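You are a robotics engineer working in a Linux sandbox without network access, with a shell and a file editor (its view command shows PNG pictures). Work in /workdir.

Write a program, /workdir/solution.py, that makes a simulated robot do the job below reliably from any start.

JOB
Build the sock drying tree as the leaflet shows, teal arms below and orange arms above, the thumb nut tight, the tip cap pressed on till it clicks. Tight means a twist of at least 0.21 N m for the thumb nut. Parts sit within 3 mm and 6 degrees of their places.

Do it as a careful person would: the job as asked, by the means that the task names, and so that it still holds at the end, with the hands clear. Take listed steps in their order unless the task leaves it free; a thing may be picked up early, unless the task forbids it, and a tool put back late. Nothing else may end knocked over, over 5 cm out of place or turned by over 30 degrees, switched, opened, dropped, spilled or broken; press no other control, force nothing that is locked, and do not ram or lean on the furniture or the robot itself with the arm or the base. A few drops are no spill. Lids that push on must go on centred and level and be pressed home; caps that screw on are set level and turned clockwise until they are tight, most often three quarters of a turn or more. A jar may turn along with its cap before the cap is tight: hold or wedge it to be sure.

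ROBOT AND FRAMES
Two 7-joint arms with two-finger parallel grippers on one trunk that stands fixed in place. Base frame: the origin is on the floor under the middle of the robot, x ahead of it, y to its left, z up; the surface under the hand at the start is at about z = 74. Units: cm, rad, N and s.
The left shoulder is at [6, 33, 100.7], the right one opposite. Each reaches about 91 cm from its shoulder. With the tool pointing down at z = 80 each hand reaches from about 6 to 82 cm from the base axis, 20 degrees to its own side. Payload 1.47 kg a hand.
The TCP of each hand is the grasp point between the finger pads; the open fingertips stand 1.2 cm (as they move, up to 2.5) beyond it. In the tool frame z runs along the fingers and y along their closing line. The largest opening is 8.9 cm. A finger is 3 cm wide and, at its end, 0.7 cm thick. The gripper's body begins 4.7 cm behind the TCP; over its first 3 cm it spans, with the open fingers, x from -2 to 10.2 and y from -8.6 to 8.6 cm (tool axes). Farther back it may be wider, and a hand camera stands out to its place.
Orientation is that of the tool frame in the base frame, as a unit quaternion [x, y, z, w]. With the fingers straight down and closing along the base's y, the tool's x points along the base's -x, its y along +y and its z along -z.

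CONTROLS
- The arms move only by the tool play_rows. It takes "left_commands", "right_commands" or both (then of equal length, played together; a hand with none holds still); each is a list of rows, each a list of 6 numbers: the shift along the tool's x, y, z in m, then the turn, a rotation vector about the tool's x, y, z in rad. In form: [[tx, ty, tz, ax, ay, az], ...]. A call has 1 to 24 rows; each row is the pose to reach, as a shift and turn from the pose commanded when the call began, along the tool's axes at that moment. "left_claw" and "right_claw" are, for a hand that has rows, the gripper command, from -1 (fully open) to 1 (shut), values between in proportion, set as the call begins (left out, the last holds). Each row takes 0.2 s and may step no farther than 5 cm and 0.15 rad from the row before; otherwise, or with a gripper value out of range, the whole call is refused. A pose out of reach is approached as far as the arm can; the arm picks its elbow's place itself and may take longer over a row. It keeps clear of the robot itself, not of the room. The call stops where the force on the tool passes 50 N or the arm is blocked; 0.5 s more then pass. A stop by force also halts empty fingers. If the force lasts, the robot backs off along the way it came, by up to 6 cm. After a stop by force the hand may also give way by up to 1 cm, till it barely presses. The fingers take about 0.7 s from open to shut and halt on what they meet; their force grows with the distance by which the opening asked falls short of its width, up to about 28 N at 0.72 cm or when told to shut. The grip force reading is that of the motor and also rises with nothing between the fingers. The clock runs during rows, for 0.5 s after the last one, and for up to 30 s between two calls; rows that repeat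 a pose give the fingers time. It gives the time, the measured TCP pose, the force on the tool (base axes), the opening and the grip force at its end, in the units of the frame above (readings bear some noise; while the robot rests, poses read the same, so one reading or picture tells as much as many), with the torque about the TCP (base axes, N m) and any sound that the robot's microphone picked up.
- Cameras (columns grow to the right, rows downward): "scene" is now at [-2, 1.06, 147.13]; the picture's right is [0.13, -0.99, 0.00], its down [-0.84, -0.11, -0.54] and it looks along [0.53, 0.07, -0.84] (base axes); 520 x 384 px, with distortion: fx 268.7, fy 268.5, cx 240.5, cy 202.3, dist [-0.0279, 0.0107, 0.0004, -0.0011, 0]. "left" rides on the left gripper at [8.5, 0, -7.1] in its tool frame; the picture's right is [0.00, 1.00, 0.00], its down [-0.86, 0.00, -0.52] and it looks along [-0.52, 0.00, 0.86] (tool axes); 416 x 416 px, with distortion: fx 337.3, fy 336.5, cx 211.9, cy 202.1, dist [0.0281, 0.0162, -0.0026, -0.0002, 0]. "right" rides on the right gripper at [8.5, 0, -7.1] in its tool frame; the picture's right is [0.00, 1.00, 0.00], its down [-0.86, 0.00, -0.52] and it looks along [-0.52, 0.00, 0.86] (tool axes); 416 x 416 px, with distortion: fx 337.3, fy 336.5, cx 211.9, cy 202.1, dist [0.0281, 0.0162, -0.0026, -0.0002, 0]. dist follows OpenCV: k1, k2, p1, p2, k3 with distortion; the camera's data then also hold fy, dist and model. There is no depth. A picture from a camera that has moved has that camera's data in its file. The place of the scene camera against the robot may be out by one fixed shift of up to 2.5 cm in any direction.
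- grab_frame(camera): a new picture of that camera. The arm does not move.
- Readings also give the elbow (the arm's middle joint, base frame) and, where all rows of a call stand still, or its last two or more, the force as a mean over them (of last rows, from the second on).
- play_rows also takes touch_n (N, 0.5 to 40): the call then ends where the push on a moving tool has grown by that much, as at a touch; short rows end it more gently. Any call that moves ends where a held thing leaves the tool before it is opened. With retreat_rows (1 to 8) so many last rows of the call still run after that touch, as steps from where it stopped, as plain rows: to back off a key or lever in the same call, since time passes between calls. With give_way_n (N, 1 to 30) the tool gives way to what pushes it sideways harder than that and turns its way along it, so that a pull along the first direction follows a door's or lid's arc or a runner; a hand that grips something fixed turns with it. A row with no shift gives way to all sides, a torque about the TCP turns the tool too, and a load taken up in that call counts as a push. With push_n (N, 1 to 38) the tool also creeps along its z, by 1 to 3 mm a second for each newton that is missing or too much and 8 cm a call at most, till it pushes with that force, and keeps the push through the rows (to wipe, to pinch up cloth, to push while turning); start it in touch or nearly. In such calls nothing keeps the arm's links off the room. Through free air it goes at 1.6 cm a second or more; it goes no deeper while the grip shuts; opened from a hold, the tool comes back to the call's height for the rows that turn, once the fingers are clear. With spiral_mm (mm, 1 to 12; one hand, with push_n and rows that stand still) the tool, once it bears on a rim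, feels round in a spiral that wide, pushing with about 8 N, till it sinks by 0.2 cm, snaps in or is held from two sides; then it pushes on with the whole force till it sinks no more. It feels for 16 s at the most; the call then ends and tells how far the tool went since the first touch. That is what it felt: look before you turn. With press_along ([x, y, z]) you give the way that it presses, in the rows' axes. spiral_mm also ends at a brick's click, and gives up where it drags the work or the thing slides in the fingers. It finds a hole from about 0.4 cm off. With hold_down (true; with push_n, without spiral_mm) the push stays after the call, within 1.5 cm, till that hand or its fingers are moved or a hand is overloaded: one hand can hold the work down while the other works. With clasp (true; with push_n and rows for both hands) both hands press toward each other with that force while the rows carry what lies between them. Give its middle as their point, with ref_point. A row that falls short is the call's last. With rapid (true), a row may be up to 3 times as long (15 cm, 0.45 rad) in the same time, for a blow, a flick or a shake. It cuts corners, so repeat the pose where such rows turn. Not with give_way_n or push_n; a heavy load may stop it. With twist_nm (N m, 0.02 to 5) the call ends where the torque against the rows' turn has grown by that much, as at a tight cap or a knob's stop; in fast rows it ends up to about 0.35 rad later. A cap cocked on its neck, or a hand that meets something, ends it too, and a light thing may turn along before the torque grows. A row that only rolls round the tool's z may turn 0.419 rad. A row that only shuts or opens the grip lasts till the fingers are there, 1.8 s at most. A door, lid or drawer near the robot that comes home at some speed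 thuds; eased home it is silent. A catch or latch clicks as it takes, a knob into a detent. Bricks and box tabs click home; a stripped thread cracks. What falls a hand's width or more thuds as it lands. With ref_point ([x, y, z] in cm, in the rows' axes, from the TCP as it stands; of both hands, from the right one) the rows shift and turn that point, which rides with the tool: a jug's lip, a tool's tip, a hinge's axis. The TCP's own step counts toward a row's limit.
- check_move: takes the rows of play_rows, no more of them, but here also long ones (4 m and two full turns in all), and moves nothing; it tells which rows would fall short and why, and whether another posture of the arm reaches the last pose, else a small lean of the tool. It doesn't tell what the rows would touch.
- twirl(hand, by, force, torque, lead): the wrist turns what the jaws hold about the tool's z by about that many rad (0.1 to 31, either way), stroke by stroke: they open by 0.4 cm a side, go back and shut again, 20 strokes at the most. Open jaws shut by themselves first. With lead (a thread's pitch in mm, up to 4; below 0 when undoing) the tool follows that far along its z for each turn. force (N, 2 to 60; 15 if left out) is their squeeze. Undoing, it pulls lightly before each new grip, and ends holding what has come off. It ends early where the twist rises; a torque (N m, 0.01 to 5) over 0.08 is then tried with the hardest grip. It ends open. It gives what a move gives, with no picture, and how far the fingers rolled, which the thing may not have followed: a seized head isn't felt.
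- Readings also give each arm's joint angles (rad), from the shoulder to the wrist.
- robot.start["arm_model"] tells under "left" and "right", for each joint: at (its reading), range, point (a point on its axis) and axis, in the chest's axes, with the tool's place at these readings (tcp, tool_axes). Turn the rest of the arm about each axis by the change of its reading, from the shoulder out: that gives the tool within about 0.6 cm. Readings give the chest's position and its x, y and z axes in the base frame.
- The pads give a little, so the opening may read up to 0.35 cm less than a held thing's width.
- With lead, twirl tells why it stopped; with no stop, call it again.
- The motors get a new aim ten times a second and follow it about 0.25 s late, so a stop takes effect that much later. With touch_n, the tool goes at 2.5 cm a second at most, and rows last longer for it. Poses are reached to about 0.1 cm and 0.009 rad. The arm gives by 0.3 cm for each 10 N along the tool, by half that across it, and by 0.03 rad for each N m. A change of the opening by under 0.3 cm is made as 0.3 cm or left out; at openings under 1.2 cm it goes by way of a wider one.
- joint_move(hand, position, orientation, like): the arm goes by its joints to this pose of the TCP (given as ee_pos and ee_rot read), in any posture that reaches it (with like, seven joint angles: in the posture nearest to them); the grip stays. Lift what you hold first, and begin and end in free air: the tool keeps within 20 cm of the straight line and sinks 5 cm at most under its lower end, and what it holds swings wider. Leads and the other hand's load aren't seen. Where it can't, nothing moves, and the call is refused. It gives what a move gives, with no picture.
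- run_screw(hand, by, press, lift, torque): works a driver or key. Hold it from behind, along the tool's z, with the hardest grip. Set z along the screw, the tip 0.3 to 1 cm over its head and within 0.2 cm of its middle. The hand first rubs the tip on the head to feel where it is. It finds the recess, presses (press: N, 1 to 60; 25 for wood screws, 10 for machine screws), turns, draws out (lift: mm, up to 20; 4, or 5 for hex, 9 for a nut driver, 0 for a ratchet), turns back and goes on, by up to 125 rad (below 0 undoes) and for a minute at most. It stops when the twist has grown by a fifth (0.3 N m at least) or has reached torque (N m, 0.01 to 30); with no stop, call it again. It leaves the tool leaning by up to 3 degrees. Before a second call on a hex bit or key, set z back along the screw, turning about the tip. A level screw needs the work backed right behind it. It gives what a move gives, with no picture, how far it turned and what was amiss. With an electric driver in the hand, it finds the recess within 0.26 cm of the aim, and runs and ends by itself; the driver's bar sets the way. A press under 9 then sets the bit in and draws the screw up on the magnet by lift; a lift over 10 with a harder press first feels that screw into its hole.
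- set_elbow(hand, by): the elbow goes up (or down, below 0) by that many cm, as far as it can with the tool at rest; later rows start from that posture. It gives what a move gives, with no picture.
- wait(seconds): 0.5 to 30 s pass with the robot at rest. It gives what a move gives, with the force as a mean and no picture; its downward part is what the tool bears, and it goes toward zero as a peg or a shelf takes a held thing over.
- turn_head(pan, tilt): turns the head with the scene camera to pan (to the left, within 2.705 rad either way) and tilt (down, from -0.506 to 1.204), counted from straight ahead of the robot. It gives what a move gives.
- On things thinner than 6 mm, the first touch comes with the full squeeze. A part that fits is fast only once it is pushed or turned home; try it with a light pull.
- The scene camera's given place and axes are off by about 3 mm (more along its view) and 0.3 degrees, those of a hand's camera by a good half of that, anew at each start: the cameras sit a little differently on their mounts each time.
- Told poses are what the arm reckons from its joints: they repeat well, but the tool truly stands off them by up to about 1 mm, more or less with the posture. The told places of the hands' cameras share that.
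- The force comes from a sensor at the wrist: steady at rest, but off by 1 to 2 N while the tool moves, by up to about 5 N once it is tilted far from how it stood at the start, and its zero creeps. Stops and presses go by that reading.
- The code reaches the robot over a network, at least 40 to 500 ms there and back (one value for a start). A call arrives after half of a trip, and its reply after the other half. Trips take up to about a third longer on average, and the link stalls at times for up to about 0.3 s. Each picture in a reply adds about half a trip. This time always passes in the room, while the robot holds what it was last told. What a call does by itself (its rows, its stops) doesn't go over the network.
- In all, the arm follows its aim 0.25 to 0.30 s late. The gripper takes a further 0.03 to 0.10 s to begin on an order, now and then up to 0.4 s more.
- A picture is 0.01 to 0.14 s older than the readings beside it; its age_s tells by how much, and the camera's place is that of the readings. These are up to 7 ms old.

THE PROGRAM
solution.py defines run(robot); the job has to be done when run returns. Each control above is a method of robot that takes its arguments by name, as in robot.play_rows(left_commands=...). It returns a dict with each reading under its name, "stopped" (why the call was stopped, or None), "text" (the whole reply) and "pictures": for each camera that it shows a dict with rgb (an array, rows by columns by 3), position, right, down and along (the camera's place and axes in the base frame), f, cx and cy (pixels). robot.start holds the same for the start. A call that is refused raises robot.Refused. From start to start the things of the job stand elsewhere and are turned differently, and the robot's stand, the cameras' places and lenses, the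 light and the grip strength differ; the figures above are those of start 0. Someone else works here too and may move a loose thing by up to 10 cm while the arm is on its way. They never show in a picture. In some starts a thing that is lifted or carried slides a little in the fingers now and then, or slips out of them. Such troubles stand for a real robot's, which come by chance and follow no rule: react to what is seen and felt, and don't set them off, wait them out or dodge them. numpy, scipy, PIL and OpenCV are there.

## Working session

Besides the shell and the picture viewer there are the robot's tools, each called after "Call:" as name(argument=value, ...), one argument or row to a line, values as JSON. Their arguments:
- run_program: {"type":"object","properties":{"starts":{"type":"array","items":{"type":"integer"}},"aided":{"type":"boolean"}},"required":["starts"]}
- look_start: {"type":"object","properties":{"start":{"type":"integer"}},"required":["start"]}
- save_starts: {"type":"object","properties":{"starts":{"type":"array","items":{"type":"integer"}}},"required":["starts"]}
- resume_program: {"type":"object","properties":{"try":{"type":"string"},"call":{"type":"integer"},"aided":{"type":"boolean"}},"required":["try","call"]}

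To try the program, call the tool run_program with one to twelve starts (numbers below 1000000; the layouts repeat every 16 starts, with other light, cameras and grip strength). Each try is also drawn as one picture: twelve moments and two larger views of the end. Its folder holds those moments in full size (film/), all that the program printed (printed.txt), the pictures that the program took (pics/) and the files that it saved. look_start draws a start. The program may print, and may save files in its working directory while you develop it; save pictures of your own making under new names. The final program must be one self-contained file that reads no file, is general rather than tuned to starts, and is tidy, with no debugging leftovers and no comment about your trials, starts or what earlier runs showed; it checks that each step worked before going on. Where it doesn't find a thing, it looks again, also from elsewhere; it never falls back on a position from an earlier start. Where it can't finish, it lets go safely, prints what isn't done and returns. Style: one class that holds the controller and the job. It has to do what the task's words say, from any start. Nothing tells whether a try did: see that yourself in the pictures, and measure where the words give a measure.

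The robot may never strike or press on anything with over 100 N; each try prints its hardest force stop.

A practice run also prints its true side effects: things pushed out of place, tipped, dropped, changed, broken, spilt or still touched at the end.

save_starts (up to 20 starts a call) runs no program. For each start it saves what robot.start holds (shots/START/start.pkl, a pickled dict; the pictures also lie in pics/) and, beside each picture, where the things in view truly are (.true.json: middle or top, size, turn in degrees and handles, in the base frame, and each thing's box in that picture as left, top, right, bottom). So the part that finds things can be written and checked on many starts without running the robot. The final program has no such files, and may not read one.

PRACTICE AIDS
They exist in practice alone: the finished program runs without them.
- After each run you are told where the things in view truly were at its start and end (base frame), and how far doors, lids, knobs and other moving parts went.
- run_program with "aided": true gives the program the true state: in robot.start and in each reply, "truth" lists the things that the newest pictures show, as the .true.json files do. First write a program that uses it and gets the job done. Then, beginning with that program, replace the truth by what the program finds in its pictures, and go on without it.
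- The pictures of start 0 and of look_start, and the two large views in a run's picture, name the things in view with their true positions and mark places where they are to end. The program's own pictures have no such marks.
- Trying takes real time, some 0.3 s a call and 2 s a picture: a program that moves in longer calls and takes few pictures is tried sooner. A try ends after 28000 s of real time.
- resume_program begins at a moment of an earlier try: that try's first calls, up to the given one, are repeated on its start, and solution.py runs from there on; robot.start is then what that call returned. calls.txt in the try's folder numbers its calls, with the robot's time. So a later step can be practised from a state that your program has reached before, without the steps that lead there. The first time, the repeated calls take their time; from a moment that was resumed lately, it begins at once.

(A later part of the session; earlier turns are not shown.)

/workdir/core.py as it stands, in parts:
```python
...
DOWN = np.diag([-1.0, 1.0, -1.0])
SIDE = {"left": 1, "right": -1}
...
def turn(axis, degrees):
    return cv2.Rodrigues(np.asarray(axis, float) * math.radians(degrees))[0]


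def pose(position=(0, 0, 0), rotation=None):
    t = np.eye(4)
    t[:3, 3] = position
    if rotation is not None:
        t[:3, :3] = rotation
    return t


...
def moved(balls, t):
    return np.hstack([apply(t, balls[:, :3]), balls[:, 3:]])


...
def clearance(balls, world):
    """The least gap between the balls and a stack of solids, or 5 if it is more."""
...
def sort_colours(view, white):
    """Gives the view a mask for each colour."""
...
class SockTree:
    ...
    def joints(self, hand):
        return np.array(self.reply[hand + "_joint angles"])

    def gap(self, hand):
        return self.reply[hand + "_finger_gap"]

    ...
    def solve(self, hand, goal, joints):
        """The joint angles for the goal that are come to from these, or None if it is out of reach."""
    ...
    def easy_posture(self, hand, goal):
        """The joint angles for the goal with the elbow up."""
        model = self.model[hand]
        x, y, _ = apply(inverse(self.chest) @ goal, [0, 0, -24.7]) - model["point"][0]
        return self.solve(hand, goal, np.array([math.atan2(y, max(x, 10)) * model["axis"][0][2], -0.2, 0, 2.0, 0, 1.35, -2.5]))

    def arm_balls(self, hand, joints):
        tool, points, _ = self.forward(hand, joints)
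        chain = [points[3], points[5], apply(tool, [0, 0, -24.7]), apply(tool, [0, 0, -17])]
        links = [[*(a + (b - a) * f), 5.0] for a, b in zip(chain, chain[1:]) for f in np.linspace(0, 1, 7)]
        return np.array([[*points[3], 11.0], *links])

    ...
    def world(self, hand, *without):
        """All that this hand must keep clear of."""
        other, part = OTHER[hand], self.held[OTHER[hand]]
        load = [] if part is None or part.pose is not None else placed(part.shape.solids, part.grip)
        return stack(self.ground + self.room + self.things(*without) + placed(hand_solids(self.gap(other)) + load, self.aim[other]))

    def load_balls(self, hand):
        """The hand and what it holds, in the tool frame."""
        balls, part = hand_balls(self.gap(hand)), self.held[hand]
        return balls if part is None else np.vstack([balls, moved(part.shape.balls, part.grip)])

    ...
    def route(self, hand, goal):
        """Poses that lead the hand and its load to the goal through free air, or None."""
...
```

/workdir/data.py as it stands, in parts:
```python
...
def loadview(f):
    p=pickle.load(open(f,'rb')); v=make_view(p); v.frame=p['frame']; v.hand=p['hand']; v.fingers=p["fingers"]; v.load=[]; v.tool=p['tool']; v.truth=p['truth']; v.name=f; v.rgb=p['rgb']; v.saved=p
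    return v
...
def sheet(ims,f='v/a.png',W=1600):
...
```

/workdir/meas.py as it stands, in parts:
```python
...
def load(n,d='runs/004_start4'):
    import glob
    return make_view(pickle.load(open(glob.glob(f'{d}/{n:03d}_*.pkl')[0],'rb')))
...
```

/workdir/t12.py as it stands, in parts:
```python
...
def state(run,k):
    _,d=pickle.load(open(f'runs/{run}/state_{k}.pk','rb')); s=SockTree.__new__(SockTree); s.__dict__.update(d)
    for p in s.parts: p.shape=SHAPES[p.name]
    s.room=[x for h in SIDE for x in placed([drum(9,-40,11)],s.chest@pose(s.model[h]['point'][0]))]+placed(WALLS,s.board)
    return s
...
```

```bash
cd /workdir && cat runs/027_start24/log.txt | cut -c1-190 | head -119; tail -5 runs/027_start24/calls.txt | cut -c1-200; sed -n 350,365p runs/027_start24/calls.txt | cut -c1-160
```

```text
 151/27 pick name=long spacer hand=left at=[55.99 18.98 77.81] grasp=[0 0 4.03] tilt=0 cost=0.44
 177/28 grip match=0.93 count=83 change=[0.07 0.01 -0.03 -0.19 -0.2 -0]
 177/28 stand match=0.92 count=255 shift=[-0.06 -0.09 0.08]
 222/28 sink caught=4.15 depth=12.90 first=4.37 got=[-0.01 0.04 -12.91] force=[0.5 0.8 -0.4]
   heard: thud 68
 230/28 stand match=0.86 count=359 shift=[0.01 0.01 0.06]
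 230/28 confirm step=[0.11 -0.01 -0.08 0.13 -1.39 0] match=0.84 count=76 filled=1.03
    long spacer [39.72  3.17 81.83] yaw 105.0 tilt 1.4 | truth ([39.9, 3.2, 81.9], -122.0, 0)
== 1 t=164.8 calls=71
 240/29 pick name=teal hub hand=left at=[49.32 36.59 75.99] grasp=[0 0 1.52] tilt=0 cost=0.94
 266/29 grip match=0.92 count=156 change=[0.07 0.09 -0.03 0.15 0.05 -5.88]
 266/29 stand match=0.86 count=284 shift=[0.01 -0 0.06]
 288/29 sink caught=4.15 depth=7.50 first=4.32 got=[-0.03 0.04 -7.47] force=[1.1 2 -0.1]
 295/29 stand match=0.82 count=358 shift=[0 -0.01 0.06]
 296/30 confirm step=[0.03 0.03 -0.01 0.58 -0.03 -1.17] match=0.93 count=134 filled=0.81
    teal hub [39.72  3.09 86.46] yaw 88.8 tilt 0.6 | truth ([39.8, 3.2, 86.5], -1.0, 0)
== 2 t=209.5 calls=91
 305/31 no plan name=teal arm at=[37.37 48.22 74.65] axis=[-0.18 0.98 -0.1]
 306/32 pick name=teal arm hand=left at=[37.37 48.22 74.65] grasp=[11.42 2.36 -0.95] tilt=90 cost=1.81
 317/32 wrong width gap=0.92
 319/32 close failed error=[-0.02 0.03 0 0.18 0.3 -0.07]
 330/33 no plan name=teal arm at=[38.25 46.87 74.62] axis=[-0.17 0.97 -0.19]
 332/34 pick name=teal arm hand=left at=[38.25 46.87 74.62] grasp=[11.42 2.56 -0.95] tilt=90 cost=2.75
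 346/35 wrong width gap=0.84
 353/35 close failed error=[0.11 -0.4 -0.42 0.51 0.74 -0.63]
   PLAY failed left 114 short [33.9  45.95 81.83] gap 5.28
 427/74 pick name=teal arm hand=right at=[31.77 28.25 78.85] grasp=[5 0 1.29] tilt=0 cost=3.06
 458/74 grip match=0.98 count=63 change=[0.06 0.01 -0 -0.02 0.62 0.14]
 458/74 stand match=0.78 count=189 shift=[0.03 0.09 -0.02]
 468/74 sink caught=1.00 depth=2.00 first=1.26 got=[-0.02 0.04 -1.97] force=[-0.3 0 0.9]
 475/74 stand match=0.82 count=250 shift=[0 0.04 -0.03]
 475/75 confirm step=[0.09 0.03 0.04 0.03 7.11 0.02] match=0.92 count=100 filled=1.01
    teal arm [39.74 11.19 85.67] yaw 90.0 tilt 7.1 | truth ([39.8, 11.2, 85.8], 90.0, 6)
== 3 t=344.5 calls=138
 500/76 pick name=teal arm hand=left at=[55.8 30.05 77.21] grasp=[3.23 -0 1.26] tilt=15 cost=1.50
 519/76 grip match=0.94 count=52 change=[0 0.01 -0.03 0.01 0.57 -0.01]
 519/76 stand match=0.79 count=223 shift=[0.03 -0.16 0.05]
 533/76 sink caught=1.00 depth=2.00 first=1.19 got=[0.06 -0.03 -1.8] force=[0 0.9 3.4]
 542/76 stand match=0.82 count=274 shift=[0 -0.01 0.05]
 543/76 confirm step=[-0.07 0.05 0.12 -0.06 6.95 -0.26] match=1.00 count=84 filled=1.00
    teal arm [47.65  3.05 85.76] yaw -0.3 tilt 6.9 | truth ([47.8, 3.1, 85.9], 0.0, 6)
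== 4 t=398.9 calls=161
 553/77 pick name=teal arm hand=left at=[53.65 44.84 77.19] grasp=[4.94 0 1.17] tilt=30 cost=2.40
 579/78 grip match=0.89 count=28 change=[0.01 0.01 -0.1 0.01 -0.53 -0.04]
 579/78 stand match=0.83 count=212 shift=[-0.11 0.01 0.03]
 609/78 spiral got=[-0.05 -0.09 -2.21] why=ft hand): it sank and bears again, or is held from two sides; the comm
 613/78 sink caught=1.00 depth=2.00 first=0.75 got=[0.03 -0.04 -2.07] force=[0.1 0.7 -0.8]
 620/78 stand match=0.89 count=249 shift=[-0.05 -0 0.03]
 621/78 confirm step=[-0.02 -0.02 0.01 0.01 1.74 -0.03] match=0.96 count=100 filled=1.00
    teal arm [31.63  3.04 86.2 ] yaw 180.0 tilt 1.7 | truth ([31.8, 3.2, 86.2], -180.0, 3)
== 5 t=444.0 calls=183
 631/79 no plan name=teal arm at=[38.89 45.95 74.67] axis=[-0.15 0.97 -0.17]
 632/80 pick name=teal arm hand=left at=[38.89 45.95 74.67] grasp=[3 2.25 -0.95] tilt=90 cost=3.87
   PLAY failed left 192 short [41.9  45.91 77.43] gap 0.0
 646/81 wrong width gap=0.00
 651/81 close failed error=[-0.01 -0.41 -0.37 0.46 -0.52 -0.26]
   PLAY failed left 194 short [41.69 45.86 81.61] gap 5.28
 664/81 no plan name=teal arm at=[39.18 45.07 74.66] axis=[0 0.98 -0.18]
 666/83 pick name=teal arm hand=left at=[39.18 45.07 74.66] grasp=[10.6 2.53 -1.65] tilt=60 cost=6.66
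 681/84 meeting at=None grasp=None
   PLAY failed left 206 stopped in row 4 (left hand): the held thing left the tool; the commanded pose is now the measured one [35.45 39.62 85.1 ] gap 0.0
 687/86 dropped name=teal arm at=[35.45 39.62 85.1]
 702/86 moved name=teal arm by=[-0.14 5.52 -1.36]
 711/87 no plan name=teal arm at=[40.58 44.72 74.7] axis=[-0.2 -0.97 0.15]
 713/88 pick name=teal arm hand=left at=[40.58 44.72 74.7] grasp=[10.87 -2.3 0.4] tilt=90 cost=4.80
 721/89 close failed error=[0.05 -0.06 -0.62 -0.21 -0.09 0.17]
 734/89 no plan name=teal arm at=[40.64 44.66 74.73] axis=[-0.2 -0.97 0.11]
 735/91 pick name=teal arm hand=left at=[40.64 44.66 74.73] grasp=[10.6 -2.25 -0.95] tilt=90 cost=1.93
 751/94 meeting at=[41.12 24.4 88.93] grasp=[3.23 -0 1.26]
 759/94 grip match=0.83 count=54 change=[-0.05 0.47 -0.05 -0.03 -0.15 -1.67]
 813/94 grip match=0.93 count=56 change=[0.07 0.03 0.13 0.01 -2.77 -0.08]
 814/94 stand match=0.82 count=221 shift=[0.14 0.1 -0.06]
 867/94 spiral got=[0.12 0.24 -1.08] why=ght hand): it sank and bears again, or is held from two sides; the com
 874/94 sink caught=1.00 depth=2.00 first=0.65 got=[0.16 0.26 -1.13] force=[0 0.6 0.9]
 883/94 grip match=0.95 count=56 change=[0.1 0.04 0.15 0.01 -2.71 -0.1]
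 883/95 stand match=0.85 count=226 shift=[-0.03 -0 -0.07]
 929/95 spiral got=[-0.13 0.21 -1.04] why=ght hand): it sank and bears again, or is held from two sides; the com
 935/95 sink caught=1.00 depth=2.00 first=0.65 got=[-0.07 0.14 -1.09] force=[1.1 0.4 1.5]
 943/95 grip match=0.93 count=56 change=[0.13 0.05 0.16 0.01 -2.66 -0.13]
 943/95 stand match=0.83 count=226 shift=[0.01 -0.01 -0.06]
 991/95 spiral got=[-0.02 0.29 -1.25] why=ght hand): it sank and bears again, or is held from two sides; the com
 999/95 sink caught=1.00 depth=2.00 first=0.61 got=[0.06 0.26 -1.29] force=[-0.5 0.7 1]
 1011/95 grip match=0.91 count=56 change=[0.16 0.05 0.17 0.01 -2.6 -0.16]
 1011/95 stand match=0.81 count=234 shift=[-0.1 -0.49 -0.06]
 1107/95 spiral got=[0.17 0.17 -0.94] why=None
 1202/95 spiral got=[0.6 0.07 -0.84] why=None
 1221/96 grip match=1.00 count=57 change=[0.19 0.04 0.19 -0.03 -2.61 -0.06]
 1236/96 put down name=teal arm at=[31.81 28.14 78.15]
   slow travel False 3 [31.72 28.08 91.38]
 1309/127 pick name=teal arm hand=left at=[32.04 27.98 78.39] grasp=[3.94 -0 1.17] tilt=30 cost=2.04
 1338/127 grip match=0.80 count=56 change=[0.05 0.05 -0.05 0.1 -0.18 -0.13]
 1338/127 stand match=0.83 count=174 shift=[-0.02 -0.19 0]
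 1354/127 sink caught=1.00 depth=2.00 first=1.24 got=[0.01 0.03 -1.89] force=[-0.5 -0.6 3.4]
 1361/128 stand match=0.78 count=313 shift=[-0.04 0.02 -0.01]
 1361/128 confirm step=[-0.06 -0 0.12 -0.01 4.19 0.06] match=0.96 count=96 filled=1.01
    teal arm [39.62 -5.46 86.05] yaw -89.9 tilt 4.2 | truth ([39.7, -5.4, 86.2], -90.0, 3)
== 6 t=798.5 calls=310
 1369/128 stand match=0.88 count=544 shift=[0 -0.01 0.1]
 1369/128 arm match=0.88 side=-0.01 step=[0.17 -0.04 0.02 -0.2 2.8 0.26]
 1369/128 arm match=0.84 side=0.03 step=[0.08 0.03 0.1 0.75 2.54 0.11]
 1369/128 arm match=0.86 side=-0.01 step=[0.04 -0.03 -0 -0.89 1.43 0.12]
 1369/128 arm match=0.90 side=-0.01 step=[0.03 0.01 0.13 -0.21 2.46 -0.14]
 1383/129 pick name=lock disc hand=right at=[49.27 -21.43 76.23] grasp=[0 0 1.26] tilt=0 cost=0.40
 1406/129 grip match=0.90 count=89 change=[-0.04 0.03 -0.01 -0.28 0.63 0]
 1406/129 stand match=0.88 count=262 shift=[0.09 0.06 0.01]
 1423/129 sink caught=4.15 depth=6.60 first=4.32 got=[0.01 -0.01 -6.6] force=[-0.1 -0.4 0.9]
 1429/129 stand match=0.75 count=316 shift=[-0.02 0 -0.03]
 1430/130 confirm step=[-0.03 -0.05 -0.07 -0.17 -0.09 -0] match=0.95 count=75 filled=0.95
    lock disc [39.7   2.47 88.44] yaw 45.0 tilt 0.2 | truth ([39.8, 2.6, 88.6], -46.0, 0)
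== 7 t=851.2 calls=335
 1441/132 pick name=short spacer hand=right at=[57.1 -6.46 75.36] grasp=[-1.81 0 0.49] tilt=75 cost=3.74
 1470/132 grip match=0.92 count=59 change=[0.1 -0.02 0.03 0.03 -0.24 0.01]
 1470/132 stand match=0.55 count=38 shift=[0.14 0.24 0.04]
 1527/132 spiral got=[0.15 0.22 -8.44] why=None
 1543/132 sink caught=4.15 depth=11.55 first=3.93 got=[0.08 0.12 -11.42] force=[3.2 5.8 -0.2]
 1554/132 stand match=0.71 count=65 shift=[0.03 0.22 -0]
 1554/133 confirm step=[0.05 -0 0.1 -0.23 0.13 -0] match=1.00 count=46 filled=1.00
    short spacer [39.73  2.79 91.41] yaw 75.0 tilt 0.3 | truth ([39.7, 2.5, 91.4], -7.0, 180)
== 8 t=908.0 calls=356
506 1542.4 s grab_frame
507 1545.8 s play_rows
508 1546.2 s grab_frame
509 1548.8 s play_rows
510 1550.1 s joint_move
350 889.3 s play_rows
351 899.0 s play_rows
352 902.4 s play_rows
353 904.5 s play_rows
354 906.1 s play_rows
355 908.0 s play_rows
356 908.3 s grab_frame
357 943.0 s play_rows
358 943.4 s grab_frame
359 948.0 s play_rows
360 948.4 s grab_frame
361 953.6 s play_rows
362 954.0 s grab_frame
363 956.6 s play_rows
364 956.9 s grab_frame
365 959.5 s play_rows
```

```bash
cd /workdir && cat t12.py; cat data.py; cat ed.py; cat mont.py
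```

```text
from data import *
import sys,time
def state(run,k):
    _,d=pickle.load(open(f'runs/{run}/state_{k}.pk','rb')); s=SockTree.__new__(SockTree); s.__dict__.update(d)
    for p in s.parts: p.shape=SHAPES[p.name]
    s.room=[x for h in SIDE for x in placed([drum(9,-40,11)],s.chest@pose(s.model[h]['point'][0]))]+placed(WALLS,s.board)
    return s
if __name__=='__main__':
  rng=np.random.default_rng(int(sys.argv[2]))
  for it in range(int(sys.argv[3])):
    k=int(rng.choice(eval(sys.argv[1]))); s=state(rng.choice(['026_start16','026_start17']),k)
    part=[p for p in s.loose() if p.name==STEPS[k]][0]; sh=part.shape
    roll=rng.choice({'arm':(90,-90,90,-90,180),'spacer':(90,),'cap':(0,90,90)}.get(sh.kind,(0,)))
    lay=spin(X,roll)@inverse(sh.solids[0].frame); b=moved(sh.balls,lay); lay=pose(-Z*(b[:,2]-b[:,3]).min())@lay
    W=stack(s.ground+s.things(part))
    while 1:
        r,a=rng.uniform(2,24),rng.uniform(0,6.28); xy=r*np.array([math.cos(a),math.sin(a)])
        if xy[0]<-17: continue
        for z in (-1.2,0,TRAY_FLOOR,2.2)[:4 if sh.kind=='arm' and r<7 else 3]:
            t=s.board@pose([*xy,z],turn(Z,rng.uniform(0,360)))@lay; b=moved(sh.balls,t)
            c=clearance(b,W)
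            if abs(c)<0.06 and clearance(moved(b,pose(-Z*.3)),W)<-.2 and (z<=0 or r<8): break
        else: continue
        break
    part.pose=t; part.misses=[]; T=time.time(); msg=''
    p=s.plan(part,s.seats(part))
    if p: msg=f'direct {p.hand} cost {p.cost:.1f} lean {math.degrees(math.acos(-(t@p.flip@p.grasp.tool)[2,2])):.0f}'
    else:
        p=s.plan(part,s.rests(part,s.middle(part)),rough=True)
        if not p: msg='NONE'
        else:
            msg=f'rough {p.hand} cost {p.cost:.1f} w {p.grasp.width} x {p.grasp.pinch[0,3]:.1f} lean {math.degrees(math.acos(-(t@p.flip@p.grasp.tool)[2,2])):.0f}'
            if sh.kind=='arm':
                s.take(part,p); s.reply[p.hand+'_finger_gap']=p.grasp.width; m=s.meeting(p.hand,part)
                msg+=' | no meeting' if m is None else f' | meet {m.place[:3,3]-s.board[:3,3]} grasp {m.grasp.tool[:3,3]}'
    print(k,part.name,'roll',roll,'at',np.round(xy,1),z,'head %.0f'%math.degrees(math.atan2(t[1,0],t[0,0])),msg,'%.0fs'%(time.time()-T),flush=True)
from core import *
import pickle,glob,json
np.set_printoptions(suppress=True,precision=2,linewidth=220)
def loadview(f):
    p=pickle.load(open(f,'rb')); v=make_view(p); v.frame=p['frame']; v.hand=p['hand']; v.fingers=p["fingers"]; v.load=[]; v.tool=p['tool']; v.truth=p['truth']; v.name=f; v.rgb=p['rgb']; v.saved=p
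    return v
def survey(n):
    d=glob.glob(f'runs/*_start{n}')[0]; cal=pickle.load(open(d+'/cal.pk','rb'))
    vs=[loadview(f) for f in sorted(glob.glob(d+'/*.pkl'))]
    for v in vs:
        if v.hand: v.frame=v.told@cal['err'][v.hand]
    return vs,cal,json.load(open(f'shots/{n%16}/pics/000_scene.true.json'))['things']
def sheet(ims,f='v/a.png',W=1600):
    rows=[];cur=[];w=0
    for i in ims:
        if w+i.shape[1]>W and cur: rows.append(cur);cur=[];w=0
        cur.append(i);w+=i.shape[1]
    rows.append(cur); out=[]
    for r in rows:
        H=max(i.shape[0] for i in r); out.append(np.hstack([np.pad(i,((0,H-i.shape[0]),(0,0),(0,0))) for i in r]))
    W=max(a.shape[1] for a in out)
    cv2.imwrite(f,np.vstack([np.pad(a,((0,0),(0,W-a.shape[1]),(0,0))) for a in out]))
def overlay(view,items,sc=3,pad=15,crop=True,gamma=.75):
    px=[expected_edges(view,s,t,()).pixels for s,t in items]; allp=np.vstack(px) if px else np.zeros((0,2))
    H,W=view.image.shape[:2]
    if crop and len(allp): lo=np.clip(allp.min(0)-pad,0,[W,H]).astype(int);hi=np.clip(allp.max(0)+pad,0,[W,H]).astype(int)
    else: lo=np.array([0,0]);hi=np.array([W,H])
    im=(255*(view.rgb[lo[1]:hi[1],lo[0]:hi[0],::-1]/255)**gamma).astype(np.uint8)
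    im=cv2.resize(im,None,fx=sc,fy=sc,interpolation=cv2.INTER_CUBIC)
    for q in allp:
        c=(q-lo+0.5)*sc-0.5; cv2.circle(im,(int(c[0]*16),int(c[1]*16)),10,(0,0,255),-1,cv2.LINE_AA,4)
    return np.ascontiguousarray(im[::-1,::-1]) if view.hand else im
def sub(f,pairs):
    s=open(f).read()
    for a,b in pairs:
        assert s.count(a)==1,(f,a,s.count(a))
        s=s.replace(a,b)
    open(f,'w').write(s)
def method(f,name,new):
    """replace a whole method (or append after another with name '+after')"""
    import re
    s=open(f).read(); add=name.startswith('+'); name=name.lstrip('+')
    m=re.search(r'^    def '+name+r'\(.*?(?=^    def |^    # ---|\Z)',s,re.S|re.M); assert m,name
    new=new.strip('\n')+'\n'; last=m.end()==len(s)
    body=(m.group(0).rstrip('\n')+'\n\n' if add else '')+(new if new.strip() else '')
    if body and not last: body+='\n'
    open(f,'w').write(s[:m.start()]+body+s[m.end():])
import sys,pickle,cv2,numpy as np
out=sys.argv[1]; sc=float(sys.argv[2]); nc=int(sys.argv[3]); ims=[]
for f in sys.argv[4:]:
    if f.endswith('.pkl'): im=pickle.load(open(f,'rb'))['rgb'][:,:,::-1]
    else: im=cv2.imread(f)
    if im.shape[0]==416: im=im[::-1,::-1]
    im=cv2.resize(np.ascontiguousarray(im),None,fx=sc,fy=sc,interpolation=cv2.INTER_CUBIC)
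    im=(255*(im/255.)**0.75).astype(np.uint8)
    cv2.putText(im,f.split('/')[-1][:-4],(3,12),0,0.4,(0,255,255),1)
    ims.append(im)
H=max(i.shape[0] for i in ims);W=max(i.shape[1] for i in ims)
ims=[np.pad(i,((0,H-i.shape[0]),(0,W-i.shape[1]),(0,0))) for i in ims]
while len(ims)%nc: ims.append(ims[0]*0)
cv2.imwrite(out,np.vstack([np.hstack(ims[i:i+nc]) for i in range(0,len(ims),nc)]))
```

```bash
cd /workdir && sed -n 85,146p runs/027_start28/log.txt | cut -c1-190; ls runs/027_start28/*.pkl | tail -32 | tr '\n' ' '
```

```text
== 9 t=640.1 calls=294
 987/96 no plan name=orange arm at=[49.32 -18.33 75.8] axis=[0.99 0 -0.12]
 988/97 pick name=orange arm hand=right at=[49.32 -18.33 75.8] grasp=[7.6 -2.25 -0.95] tilt=90 cost=1.99
 999/98 close failed error=[0.03 -0.1 -1.95 -0.67 0.07 -0.07]
 1013/98 no plan name=orange arm at=[49.31 -18.36 75.81] axis=[0.99 0 -0.12]
 1014/99 pick name=orange arm hand=right at=[49.31 -18.36 75.81] grasp=[7.6 -2.25 -0.95] tilt=90 cost=2.02
   PLAY failed right 315 short [ 48.66 -21.48  78.64] gap 0.0
 1038/100 wrong width gap=0.00
 1047/100 close failed error=[0 -0.36 -0.52 0.69 0.2 0.23]
   PLAY failed right 317 short [ 48.37 -21.48  82.72] gap 5.28
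 1122/137 pick name=orange arm hand=right at=[31.67 -22.72 78.57] grasp=[3.06 0 1.17] tilt=30 cost=2.02
 1150/137 grip match=0.66 count=38 change=[-0 -0 -0.09 0.04 0.69 0.01]
 1150/137 stand match=0.56 count=70 shift=[-0.08 -0.11 -0.04]
 1180/144 follow match=0.75 step=[0.02 0.09 0.03 0.06 -0.04 -1.49]
 1190/144 grip match=0.68 count=38 change=[0.01 -0 -0.1 0.03 0.66 0.01]
 1191/144 stand match=0.57 count=70 shift=[-0.11 -0.22 -0.03]
 1216/150 follow match=0.80 step=[0.01 -0.03 0.01 0.06 -0.05 -0.4]
 1227/151 grip match=0.76 count=38 change=[0 -0 -0.12 -0.02 0.52 -0]
 1227/151 stand match=0.55 count=73 shift=[-0.1 -0.16 -0.02]
 1253/157 follow match=0.79 step=[-0.01 0.03 0.03 0.06 -0.05 0.53]
 1264/157 grip match=0.68 count=38 change=[0.03 -0.01 -0.05 -0.11 2.12 -0.01]
 1264/157 stand match=0.57 count=70 shift=[-0.11 -0.18 -0.05]
 1292/164 follow match=0.78 step=[0.01 -0 0.05 0.06 -0.05 0.57]
 1304/166 grip match=0.90 count=42 change=[0.19 0 -0.69 -0.05 -1.72 -0.02]
 1322/166 put down name=orange arm at=[36.82 33.34 78.32]
 1339/167 pick name=orange arm hand=left at=[36.73 33.29 78.38] grasp=[3.23 -0 1.26] tilt=15 cost=1.33
 1364/167 grip match=0.75 count=63 change=[0.07 -0.01 0.1 0.05 1.29 -0.22]
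 1364/167 stand match=0.93 count=139 shift=[-0.05 -0.2 0.03]
 1393/167 sink caught=1.00 depth=2.00 first=1.21 got=[0.04 -0.02 -1.84] force=[1.8 -1.4 3.8]
 1406/167 stand match=0.82 count=244 shift=[-0.01 0.02 0.01]
 1406/167 confirm step=[0.14 0.01 0.15 -0.18 8.15 0.71] match=0.99 count=80 filled=1.00
    orange arm [49.39  3.56 94.05] yaw -45.1 tilt 8.2 | truth ([49.4, 3.6, 94.0], -45.0, 7)
== 10 t=880.9 calls=387
 1439/176 missed name=orange arm views=2
 1511/184 review name=orange arm filled=0.36 seen=59.80
 1516/190 pick name=orange arm hand=right at=[62.02 -25.48 77.17] grasp=[3 0 1.29] tilt=0 cost=1.18
 1539/190 grip match=0.70 count=71 change=[-0.01 0 -0.03 -0.01 1.44 0.16]
 1539/190 stand match=0.82 count=139 shift=[0.02 0.05 0.02]
 1570/190 sink caught=1.00 depth=2.00 first=1.22 got=[0.02 -0.02 -1.97] force=[-2 0.4 -0.3]
 1582/190 stand match=0.84 count=135 shift=[-0.01 0.01 0.01]
 1582/190 confirm step=[-0.04 0.03 0.01 -0.16 4.35 0.6] match=0.81 count=88 filled=0.84
    orange arm [40.24  3.71 94.2 ] yaw -135.2 tilt 4.4 | truth ([40.1, 3.6, 94.2], -135.0, 6)
== 11 t=1007.9 calls=444
 1592/191 no plan name=orange arm at=[48.35 -18.24 75.8] axis=[1 0 0.06]
 1594/192 pick name=orange arm hand=right at=[48.35 -18.24 75.8] grasp=[3 -2.25 -0.95] tilt=90 cost=3.23
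 1626/195 meeting at=[38.84 -19.71 89] grasp=[7 0 1.29]
 1642/195 grip match=0.42 count=78 change=[0.02 -0.28 0.06 -0.03 -0 2.43]
 1654/195 not there match=0.34 count=73 filled=0.59 seen=4.15
 1672/197 grip match=0.84 count=80 change=[-0.01 -0.27 -0.08 0 -0.22 3.02]
 1684/197 put down name=orange arm at=[46.79 -26.68 76.08]
 1693/197 no plan name=orange arm at=[46.79 -26.61 75.83] axis=[-0.02 1 0.03]
 1695/198 pick name=orange arm hand=right at=[46.79 -26.61 75.83] grasp=[7.6 -2.25 -0.95] tilt=90 cost=1.83
 1717/201 meeting at=[46.84 -19.71 89] grasp=[3 0 1.29]
 1725/201 grip match=0.67 count=88 change=[0.12 0.01 -0.15 0.08 -0.66 -0.94]
 1757/202 grip match=0.74 count=66 change=[-0.01 0.02 0.01 -0.02 -0.44 -0.1]
 1757/202 stand match=0.84 count=140 shift=[-0.05 -0.02 0.03]
 1847/202 spiral got=[-0.04 0.29 -1.81] why=ft hand): it sank and bears again, or is held from two sides; the comm
 1862/202 sink caught=1.00 depth=2.00 first=0.41 got=[-0.05 0.17 -1.86] force=[-1.3 0.7 2.5]
 1871/202 stand match=0.80 count=137 shift=[0.03 0.01 0.03]
 1871/202 confirm step=[0.05 0 0.05 0.08 2.35 0.68] match=0.93 count=88 filled=0.50
    orange arm [40.16 12.92 94.41] yaw 134.9 tilt 2.4 | truth ([40.2, 12.8, 94.4], 135.0, 3)
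== 12 t=1136.8 calls=504
runs/027_start28/261_right.pkl runs/027_start28/262_right.pkl runs/027_start28/263_left.pkl runs/027_start28/264_left.pkl runs/027_start28/265_left.pkl runs/027_start28/266_left.pkl runs/027_start28/267_left.pkl runs/027_start28/268_left.pkl runs/027_start28/269_right.pkl runs/027_start28/270_right.pkl runs/027_start28/271_right.pkl runs/027_start28/272_right.pkl runs/027_start28/273_right.pkl runs/027_start28/274_right.pkl runs/027_start28/275_right.pkl runs/027_start28/276_right.pkl runs/027_start28/277_left.pkl runs/027_start28/278_left.pkl runs/027_start28/279_left.pkl runs/027_start28/280_left.pkl runs/027_start28/281_left.pkl runs/027_start28/282_left.pkl runs/027_start28/283_right.pkl runs/027_start28/284_right.pkl runs/027_start28/285_right.pkl runs/027_start28/286_right.pkl runs/027_start28/287_right.pkl runs/027_start28/288_right.pkl runs/027_start28/289_right.pkl runs/027_start28/290_right.pkl runs/027_start28/291_right.pkl runs/027_start28/292_right.pkl 
```

```bash
cd /workdir && cat > t13.py <<'E'
from t12 import *
s=state('027_start24',8)
for h in SIDE: print(h,s.joints(h),s.aim[h][:3,3],s.aim[h][:3,2],s.reply[h+'_elbow'],s.gap(h))
print(np.array(s.model['right']['range']).T)
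h='right'; W=s.world(h)
print('hand clear',clearance(moved(s.load_balls(h),s.aim[h]),W),'arm',clearance(s.arm_balls(h,s.joints(h)),W))
print(s.solve(h,s.aim[h],s.joints(h)), s.easy_posture(h,s.aim[h]))
home=pose([40,-42,112],turn(Z,-60)@DOWN)
print(s.solve(h,home,s.joints(h)))
T=time.time(); print(s.route(h,home) is not None,time.time()-T)
E
python3 t13.py
```

```text
left [-0.16 -0.41 -0.07  2.   -0.03  1.55 -2.32] [ 40.  42. 112.] [ 0. -0. -1.] [-0.82, 32.19, 129.71] 8.88
right [ 0.23 -0.24  0.1   2.81  1.95  1.06  0.56] [37.55 -5.   93.3 ] [ 0.25  0.93 -0.26] [3.99, -32.89, 130.4] 8.88
[[-3.05 -2.02 -3.05 -0.05 -3.05 -1.66 -3.05]
 [ 3.05  2.06  3.05  3.16  3.05  3.11  3.05]]
hand clear 2.4861467289661885 arm 1.3578502192551465
None None
[-0.39 -0.41  0.1   2.    0.04  1.55 -2.39]
False 0.9954955577850342
```

```bash
cd /workdir && cat > t14.py <<'E'
from t12 import *
s=state('027_start28',12)
ims=[]
for n in (275,276,274):
    v=loadview(f'runs/027_start28/{n}_right.pkl'); sort_colours(v,s.white['right'])
    im=np.ascontiguousarray(v.rgb[::-1,::-1,::-1]); m=np.zeros_like(im)
    for k,c in dict(orange=(0,128,255),wood=(60,90,120),yellow=(0,255,255),table=(0,90,0),teal=(200,200,0),neutral=(200,200,200)).items(): m[v.masks[k][::-1,::-1]]=c
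    ims+=[im,m]
print(s.white)
sheet(ims[:4],W=1700)
E
python3 t14.py; ls runs/027_start28/27*
```

```text
{'left': array([130.72, 123.18, 117.21], dtype=float32), 'right': array([126.97, 121.14, 110.41], dtype=float32)}
runs/027_start28/270_right.pkl
runs/027_start28/271_right.pkl
runs/027_start28/272_right.pkl
runs/027_start28/273_right.pkl
runs/027_start28/274_right.pkl
runs/027_start28/275_right.pkl
runs/027_start28/276_right.pkl
runs/027_start28/277_left.pkl
runs/027_start28/278_left.pkl
runs/027_start28/279_left.pkl
```

View /workdir/v/a.png

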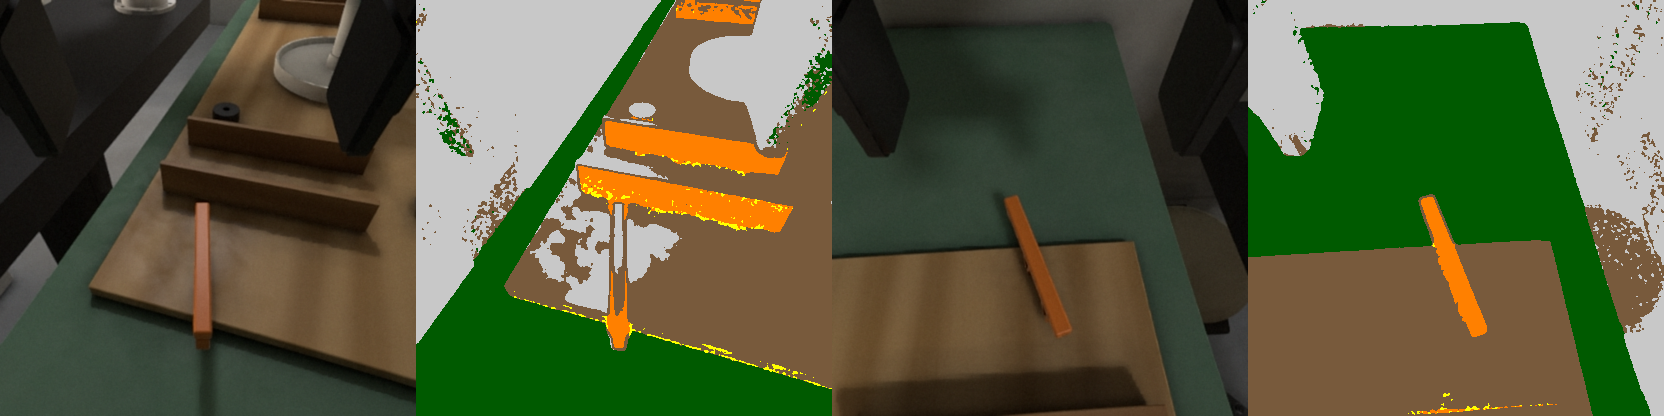

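```bash
cd /workdir && cat > t15.py <<'E'
from t12 import *
s=state('027_start28',12)
v=loadview(f'runs/027_start28/275_right.pkl'); w=s.white['right']
c=np.log((cv2.GaussianBlur(v.image,(0,0),.6)+1)/(w+1))[::-1,::-1]
for name,pts in dict(arm=[(202,215),(202,240),(203,270),(203,300),(203,325),(203,342)],woodglare=[(160,260),(230,240),(150,230)],wood=[(300,300),(380,200),(300,170)],rail=[(250,200),(330,215),(250,140),(300,150)]).items():
    print(name,[tuple(np.round([c[y,x,0]-c[y,x,1],c[y,x,2]-c[y,x,1],c[y,x].mean()],2).tolist()) for x,y in pts])
v=loadview(f'runs/027_start28/276_right.pkl'); c=np.log((cv2.GaussianBlur(v.image,(0,0),.6)+1)/(w+1))[::-1,::-1]
for name,pts in dict(arm=[(183,210),(200,255),(225,320)],wood=[(100,300),(100,395),(250,395)]).items():
    print(name,[tuple(np.round([c[y,x,0]-c[y,x,1],c[y,x,2]-c[y,x,1],c[y,x].mean()],2).tolist()) for x,y in pts])
E
python3 t15.py; cat t4.py; du -sh runs; df -h . | tail -1
```

```text
arm [(0.30000001192092896, -0.10000000149011612, 0.07000000029802322), (0.30000001192092896, -0.10999999940395355, 0.05000000074505806), (0.3499999940395355, -0.14000000059604645, -0.05000000074505806), (0.4099999964237213, -0.2199999988079071, -0.1599999964237213), (0.4699999988079071, -0.3199999928474426, -0.25999999046325684), (0.5, -1.0299999713897705, -1.5299999713897705)]
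woodglare [(0.17000000178813934, -0.1899999976158142, -0.30000001192092896), (0.12999999523162842, -0.11999999731779099, -0.2800000011920929), (0.1599999964237213, -0.1899999976158142, -0.2199999988079071)]
wood [(0.2199999988079071, -0.30000001192092896, -0.44999998807907104), (0.20000000298023224, -0.28999999165534973, -0.36000001430511475), (0.28999999165534973, -0.5799999833106995, -1.4600000381469727)]
rail [(0.41999998688697815, -0.7400000095367432, -1.7599999904632568), (0.44999998807907104, -0.8799999952316284, -1.8799999952316284), (0.5199999809265137, -1.059999942779541, -2.059999942779541), (0.5400000214576721, -0.8999999761581421, -2.0)]
arm [(0.6200000047683716, -1.0299999713897705, -0.7400000095367432), (0.6299999952316284, -0.9900000095367432, -0.7099999785423279), (0.6200000047683716, -1.0, -0.699999988079071)]
wood [(0.23999999463558197, -0.4000000059604645, -0.5600000023841858), (0.25999999046325684, -0.44999998807907104, -1.3600000143051147), (0.28999999165534973, -0.4300000071525574, -1.5399999618530273)]
from data import *
import sys,time
def centre(sh,t): return apply(t,[sh.length/2-.38,0,.87-1.75]) if sh.kind=='arm' else t[:3,3]
ORDER=['teal hub','orange hub']+['teal arm']*4+['orange arm']*4+['lock disc']*2+['tip cap','thumb nut','long spacer','short spacer']
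for n in map(int,sys.argv[1:]):
    t0=time.time()
    vs,cal,th=survey(n); S=cal['stand']; vs=vs[1:]
    for h in SIDE:
        V=[v for v in vs if v.hand==h]; w=tray_white(V[:6],S)
        for v in V: sort_colours(v,w)
    scr=placed(STAND.solids,S); L=find_leaflet(vs,S[:3,3],scr); scr+=placed(LEAFLET.solids,L)
    out=[]; P=[]
    for name in ORDER:
        sh=SHAPES[name]; r=search(vs,sh,S[:2,3]-[24,52],S[:2,3]+[24,52],scr,stack(placed(board_solids(),S)+scr))
        if r is None: out.append(name+' MISSING'); continue
        scr+=placed(sh.solids,r.pose); c=centre(sh,r.pose); P.append((name,r.pose))
        t=min([t for t in th if all(w in t['name'] for w in name.split())],key=lambda t:np.linalg.norm(c-t['centre']))
        e=c-t['centre']; tilt=math.degrees(math.acos(r.pose[2,2])); 
        if sh.kind not in('arm','cap'): tilt=min(tilt,180-tilt)
        dy=(math.degrees(math.atan2(r.pose[1,0],r.pose[0,0]))-t['yaw']+180)%360-180
        if sh.kind=='hub': dy=(dy+45)%90-45
        elif sh.kind!='arm': dy=0
        if np.linalg.norm(e)>.3 or abs(tilt-t['tilt'])>6 or abs(dy)>4 or r.score<1.1: out.append(f"{name} e{e} tilt {tilt:.0f}/{t['tilt']} dy {dy:.0f} sc {r.score:.2f} m{r.match:.2f}")
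    pickle.dump((L,P),open(f'v/parts{n}.pk','wb'))
    print(n,round(time.time()-t0),'s leaf',L[:2,3]-S[:2,3],'\n   '.join(['']+out))
1.6G	runs
/dev/vda        252G  3.0G   79G   4% /
```

```bash
cd /workdir && grep -v "stand match=0.[6-9]\|confirm step\|^    \|grip match=0.[7-9]\|grip match=1\| sink caught" runs/027_start22/log.txt | cut -c1-170 | head -120
```

```text
 151/27 pick name=long spacer hand=left at=[53.47 20.92 78.94] grasp=[0 0 4.03] tilt=0 cost=0.44
== 1 t=169.1 calls=72
 239/29 pick name=teal hub hand=left at=[49.66 40.03 75.92] grasp=[0 0 1.52] tilt=0 cost=0.79
 304/29 spiral got=[-0.13 0.01 -7.76] why=ft hand): it sank and bears again, or is held from two sides; the comm
== 2 t=218.5 calls=92
 328/33 pick name=short spacer hand=left at=[58.31 0.27 75.36] grasp=[-1.52 0 0.41] tilt=75 cost=4.86
   PLAY failed left 105 short [ 17.49 -24.75 106.91] gap 2.68
 390/35 put down name=short spacer at=[27.98 -9.81 78.83]
   PLAY failed left 113 short [ 15.05 -12.63  96.77] gap 8.88
 411/40 missed name=thumb nut views=2
 494/51 pick name=teal arm hand=left at=[40.88 28.27 78.94] grasp=[5 0 1.29] tilt=0 cost=1.69
 555/51 spiral got=[-0.12 -0.05 -2.04] why=ft hand): it sank and bears again, or is held from two sides; the comm
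== 3 t=414.7 calls=171
 593/62 pick name=teal arm hand=right at=[36.4 28.44 78.97] grasp=[5 0 1.29] tilt=0 cost=3.11
== 4 t=469.4 calls=194
   PLAY failed right 195 short [ 41.92 -40.07 111.63] gap 8.88
 708/106 pick name=teal arm hand=right at=[26.77 33.96 78.86] grasp=[3.23 -0 1.26] tilt=15 cost=3.78
== 5 t=570.9 calls=219
 815/119 no plan name=teal arm at=[37.71 37.84 78.28] axis=[-0 0.03 1]
 817/121 pick name=teal arm hand=left at=[37.71 37.84 78.28] grasp=[3 0 1.29] tilt=0 cost=0.98
 844/124 meeting at=[32.71 -15.71 88.91] grasp=[8.13 -0 1.03]
== 6 t=670.7 calls=255
 947/125 arm match=0.85 side=0.06 step=[0 -0.04 0.12 -1.02 2.19 0.93]
 947/125 arm match=0.81 side=0.05 step=[0.04 -0.01 0.14 -0.21 3.77 0.59]
 947/125 arm match=0.86 side=0.11 step=[-0.03 0.08 -0.01 1.07 1.57 0.33]
 947/125 arm match=0.79 side=0.13 step=[0.1 0.07 0.15 0.12 3.34 0.6]
 961/126 pick name=lock disc hand=left at=[49.36 27.74 76.24] grasp=[0 0 1.26] tilt=0 cost=0.60
 1111/126 spiral got=[-0.21 0.02 -7.41] why=None
== 7 t=760.7 calls=284
 1150/129 pick name=short spacer hand=right at=[28.01 -9.74 77.68] grasp=[0.29 -0.17 2.73] tilt=15 cost=0.89
 1221/130 spiral got=[-0.05 -0.1 -8.6] why=None
== 8 t=817.6 calls=306
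 1250/131 pick name=orange hub hand=right at=[54.93 -35.69 75.61] grasp=[0 0 1.52] tilt=0 cost=0.89
 1327/131 spiral got=[-0.27 -0.03 -6.7] why=ght hand): it sank and bears again, or is held from two sides; the com
== 9 t=866.8 calls=327
 1359/133 pick name=orange arm hand=right at=[44.76 -18.55 78.31] grasp=[5.5 0 1.89] tilt=0 cost=2.27
== 10 t=909.5 calls=347
 1447/152 pick name=orange arm hand=left at=[31.9 -20.28 78.88] grasp=[3.5 0 1.29] tilt=0 cost=2.63
== 11 t=974.0 calls=370
 1595/189 pick name=orange arm hand=right at=[27.37 -20.38 79.08] grasp=[2.76 0 1.69] tilt=30 cost=2.37
 1779/190 spiral got=[-0.36 0.34 -1.99] why=ght hand): it sank and bears again, or is held from two sides; the com
== 12 t=1076.3 calls=396
 1867/230 pick name=orange arm hand=left at=[27.35 -31.23 78.15] grasp=[3 0 1.29] tilt=0 cost=2.73
== 13 t=1163.6 calls=419
 1976/231 arm match=0.81 side=-0.18 step=[0.07 -0.04 0.14 0.03 2.43 -1.79]
 1976/231 arm match=0.77 side=-0.21 step=[0.07 -0.09 0.27 0.6 3.41 -1.51]
 1976/231 arm match=0.89 side=-0.19 step=[0.02 -0.05 0.16 -0.2 2.7 -1.75]
 1976/231 arm match=0.82 side=-0.21 step=[0.17 -0.08 0.24 -0.39 4.16 -1.61]
 2108/232 arm match=0.83 side=-0.02 step=[0.04 0.02 0.18 -0.14 2.61 -0.43]
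 2108/232 arm match=0.74 side=-0.01 step=[0.01 0.05 0.11 0.41 1.53 -0.68]
 2108/232 arm match=0.90 side=-0.10 step=[0.02 -0.09 0.02 -0.01 1.73 -0.12]
 2108/232 arm match=0.82 side=-0.08 step=[0.26 -0.05 0.21 -0.04 4.56 -0.42]
 2123/233 pick name=lock disc hand=right at=[49.39 -21.32 76.27] grasp=[0 0 1.26] tilt=0 cost=0.65
== 14 t=1299.8 calls=479
 2204/237 pick name=thumb nut hand=right at=[26.86 8.4 75.85] grasp=[0.13 -0.13 2.42] tilt=15 cost=5.47
 2318/238 spiral got=[-0.17 -0.17 -2.9] why=ght hand): it sank and bears again, or is held from two sides; the com
 2376/238 stroke left=0.74 twist=0.01 force=[-3 2.5 -0.4] why=None
 2420/238 stroke left=0.64 twist=0.01 force=[-1.5 0.6 -0.6] why=None
 2462/238 stroke left=0.54 twist=0.02 force=[-0.2 3.5 -0.4] why=None
 2506/238 stroke left=0.44 twist=0.01 force=[-0.6 -1.1 0] why=None
 2546/238 stroke left=0.34 twist=-0.03 force=[-0.5 0.4 -0.4] why=None
 2581/238 stroke left=0.23 twist=0.03 force=[-1.5 3.4 -0.6] why=None
 2648/238 stroke left=0.13 twist=-0.02 force=[-0.5 0.3 -0.5] why=None
 2694/238 stroke left=0.03 twist=-0.11 force=[-1.2 0.7 -0.4] why=ght hand): the torque grew by the amount asked; the commanded pose is 
 2773/238 twirl why=st rose to the torque asked for
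 2790/238 twists twists=[0 0.38] zero=0.00
== 15 t=1485.3 calls=548
 2805/239 arm match=0.78 side=-0.22 step=[0.07 -0.07 0.16 0.64 0.46 -1.88]
 2805/239 arm match=0.85 side=-0.21 step=[-0.04 -0.04 0.11 0.46 -0.85 -2.1]
 2806/239 arm match=0.89 side=-0.20 step=[0.03 -0.05 0.11 -0.29 0.8 -1.97]
 2806/239 arm match=0.88 side=-0.19 step=[0 -0.04 0.22 -0.64 0.22 -1.91]
 2925/240 arm match=0.88 side=0.10 step=[0.05 0.01 0.01 0.28 0.07 1.14]
 2925/240 arm match=0.85 side=0.03 step=[-0.01 0.06 -0 0.48 -1.66 -0.32]
 2925/240 arm match=0.94 side=-0.04 step=[0.07 -0.04 -0 -0.39 -0.13 -0.04]
 2925/240 arm match=0.90 side=0.03 step=[0.08 0.01 0.04 -0.5 -0.66 0.22]
 2933/240 arm match=0.83 side=0.44 step=[0.09 0.14 0.11 -0.07 1.03 2.9]
 2933/240 arm match=0.90 side=0.30 step=[0.03 0.06 0.14 -0.52 0.22 2.29]
 2933/240 arm match=0.91 side=0.34 step=[0.06 0.09 -0 0.15 -0.43 2.42]
 2933/240 arm match=0.87 side=0.27 step=[0.05 -0.01 0.13 -0.57 -0.41 2.6]
 3068/242 arm match=0.82 side=0.01 step=[0.06 0.08 0.01 -0.12 0.51 -0.67]
 3068/242 arm match=0.92 side=-0.06 step=[-0.01 0.02 0.02 -0.39 -0.22 -0.79]
 3068/242 arm match=0.90 side=0.06 step=[0.03 0.05 0.01 -0.67 -0.49 0.09]
 3068/242 arm match=0.86 side=0.11 step=[0.02 0.02 0.02 0.21 -0.88 0.9]
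 3199/313 no plan name=tip cap at=[21.58 22.4 74.92] axis=[0.95 0.31 -0.02]
 3271/359 pick name=tip cap hand=right at=[21.34 22.75 74.88] grasp=[0 0 1.9] tilt=0 cost=2.94
 3312/360 wrong width gap=2.52
 3314/360 close failed error=[-0.06 -0.01 -0.01 -0.14 -0.01 -0.14]
 3393/408 no plan name=tip cap at=[21.41 23.5 74.82] axis=[0.03 0.99 -0.15]
 3467/454 no plan name=tip cap at=[21.35 22.92 74.74] axis=[-0.95 0.31 0.03]
 3541/502 pick name=tip cap hand=right at=[21.07 22.98 74.91] grasp=[0 0 1.9] tilt=0 cost=2.73
 3577/502 not there match=0.22 count=23 filled=0.59 seen=4.66
 3649/548 pick name=tip cap hand=right at=[21.39 23 74.82] grasp=[0.89 0.24 1.85] tilt=45 cost=4.64
   PLAY failed right 688 short [22.27 22.13 88.52] gap 1.96
   PLAY failed right 689 short [22.27 22.13 88.47] gap 1.96
   PLAY failed right 690 short [22.27 22.13 88.47] gap 1.96
   PLAY failed right 691 short [22.27 22.13 88.47] gap 1.96
   PLAY failed right 692 short [22.27 22.13 88.47] gap 1.96
   PLAY failed right 693 short [22.27 22.13 88.47] gap 1.96
   PLAY failed right 694 short [22.27 22.13 88.47] gap 1.96
   PLAY failed right 695 short [22.27 22.13 88.47] gap 1.96
   PLAY failed right 696 short [22.27 22.13 88.47] gap 1.96
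   PLAY failed right 697 short [22.27 22.13 88.47] gap 1.96
   PLAY failed right 698 short [22.27 22.13 88.47] gap 1.96
   PLAY failed right 699 short [22.27 22.13 88.47] gap 1.96
 3757/553 put down name=tip cap at=[27.88 18.28 76.13]
 3798/567 pick name=tip cap hand=right at=[27.94 19.11 76.13] grasp=[0 2.03 1.17] tilt=75 cost=7.57
   PLAY failed right 724 stopped in row 11 (right hand): the held thing left the tool; the commanded pose is now the measured one [26.38  9.09 98.46] gap 0.0
   heard: thud 724
 3839/568 dropped name=tip cap at=[26.38 9.09 98.46]
 3868/568 missed name=tip cap views=2
 3947/573 pick name=tip cap hand=left at=[49.55 35.71 76.22] grasp=[0 1.82 1.12] tilt=75 cost=4.11
 4024/573 spiral got=[-0.08 0.13 -1.42] why=ft hand): it sank and bears again, or is held from two sides; the comm
 4074/573 push force=[0 3 12.9] at=[40.01 3 103.34] clicks=0
   heard: snap 788
 4093/573 push force=[-1.1 2.5 19.7] at=[39.97 3.08 103.24] clicks=1
 4120/573 stand match=1.00 count=129 shift=[-0.01 0.02 0.02]
== 16 t=2309.2 calls=792
 4131/575 follow match=0.83 step=[-0.05 -0 0.02 0 -0 -0.01]
   long spacer [ 0.01  0.05 81.9 ] -101.0 0
   teal hub [ 0.01  0.05 86.5 ] -88.0 0
```

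```bash
cd /workdir && cat > t16.py <<'E'
import pickle,glob,sys,numpy as np
last=None; cur={}
for f in sorted(glob.glob(f'runs/{sys.argv[1]}/*.pkl')):
    p=pickle.load(open(f,'rb'))
    if p['fitted']<13: continue
    S=p['stand'][:3,3]
    for t in p['truth']:
        c=np.array(t['centre'])-S
        if abs(c[0])<10 and abs(c[1])<10 and c[2]>5:
            n=t['name']
            if 'arm' in n: k=n[0]+str(int(round(np.degrees(np.arctan2(c[1],c[0]))/45))%8); cur[k]=(t['yaw']+22.5)%45-22.5
            elif 'hub' in n: cur[n[0]+'H']=(t['yaw']+45)%90-45
            elif 'spacer' in n: cur[n[0]+'S']=t['yaw']
    s=' '.join(f'{k}:{v:.0f}' for k,v in sorted(cur.items()))
    if s!=last: print(p['t'],p['fitted'],s)
    last=s
E
python3 t16.py 027_start22; python3 t16.py 027_start23; ls runs/027_start22/film
```

```text
1172.1 13 lS:-102 o1:-2 o3:-2 o5:-2 o7:-2 oH:-2 sS:-53 t0:1 t2:1 t4:1 t6:1 tH:1
1246.2 13 lS:-102 o1:0 o3:0 o5:0 o7:0 oH:0 sS:-53 t0:1 t2:1 t4:1 t6:1 tH:1
1485.3 14 lS:-103 o1:-2 o3:-2 o5:-2 o7:-2 oH:-2 sS:-54 t0:1 t2:1 t4:1 t6:1 tH:1
1569.5 15 lS:-101 o1:0 o3:0 o5:1 o7:0 oH:0 sS:-52 t0:2 t2:2 t4:2 t6:3 tH:3
1673.3 15 lS:-101 o1:0 o3:-1 o5:1 o7:0 oH:0 sS:-52 t0:1 t2:-1 t4:0 t6:-1 tH:2
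1006.7 13 lS:20 o1:0 o3:0 o5:0 o7:0 oH:0 sS:157 t0:0 t2:0 t4:0 t6:0 tH:0
1258.3 14 lS:20 o1:-1 o3:-1 o5:-1 o7:-1 oH:-1 sS:156 t0:0 t2:0 t4:0 t6:0 tH:0
00_0s.png
01_48s.png
02_127s.png
03_203s.png
04_323s.png
05_529s.png
06_754s.png
07_991s.png
08_1250s.png
09_1542s.png
10_1939s.png
11_2330s.png
```

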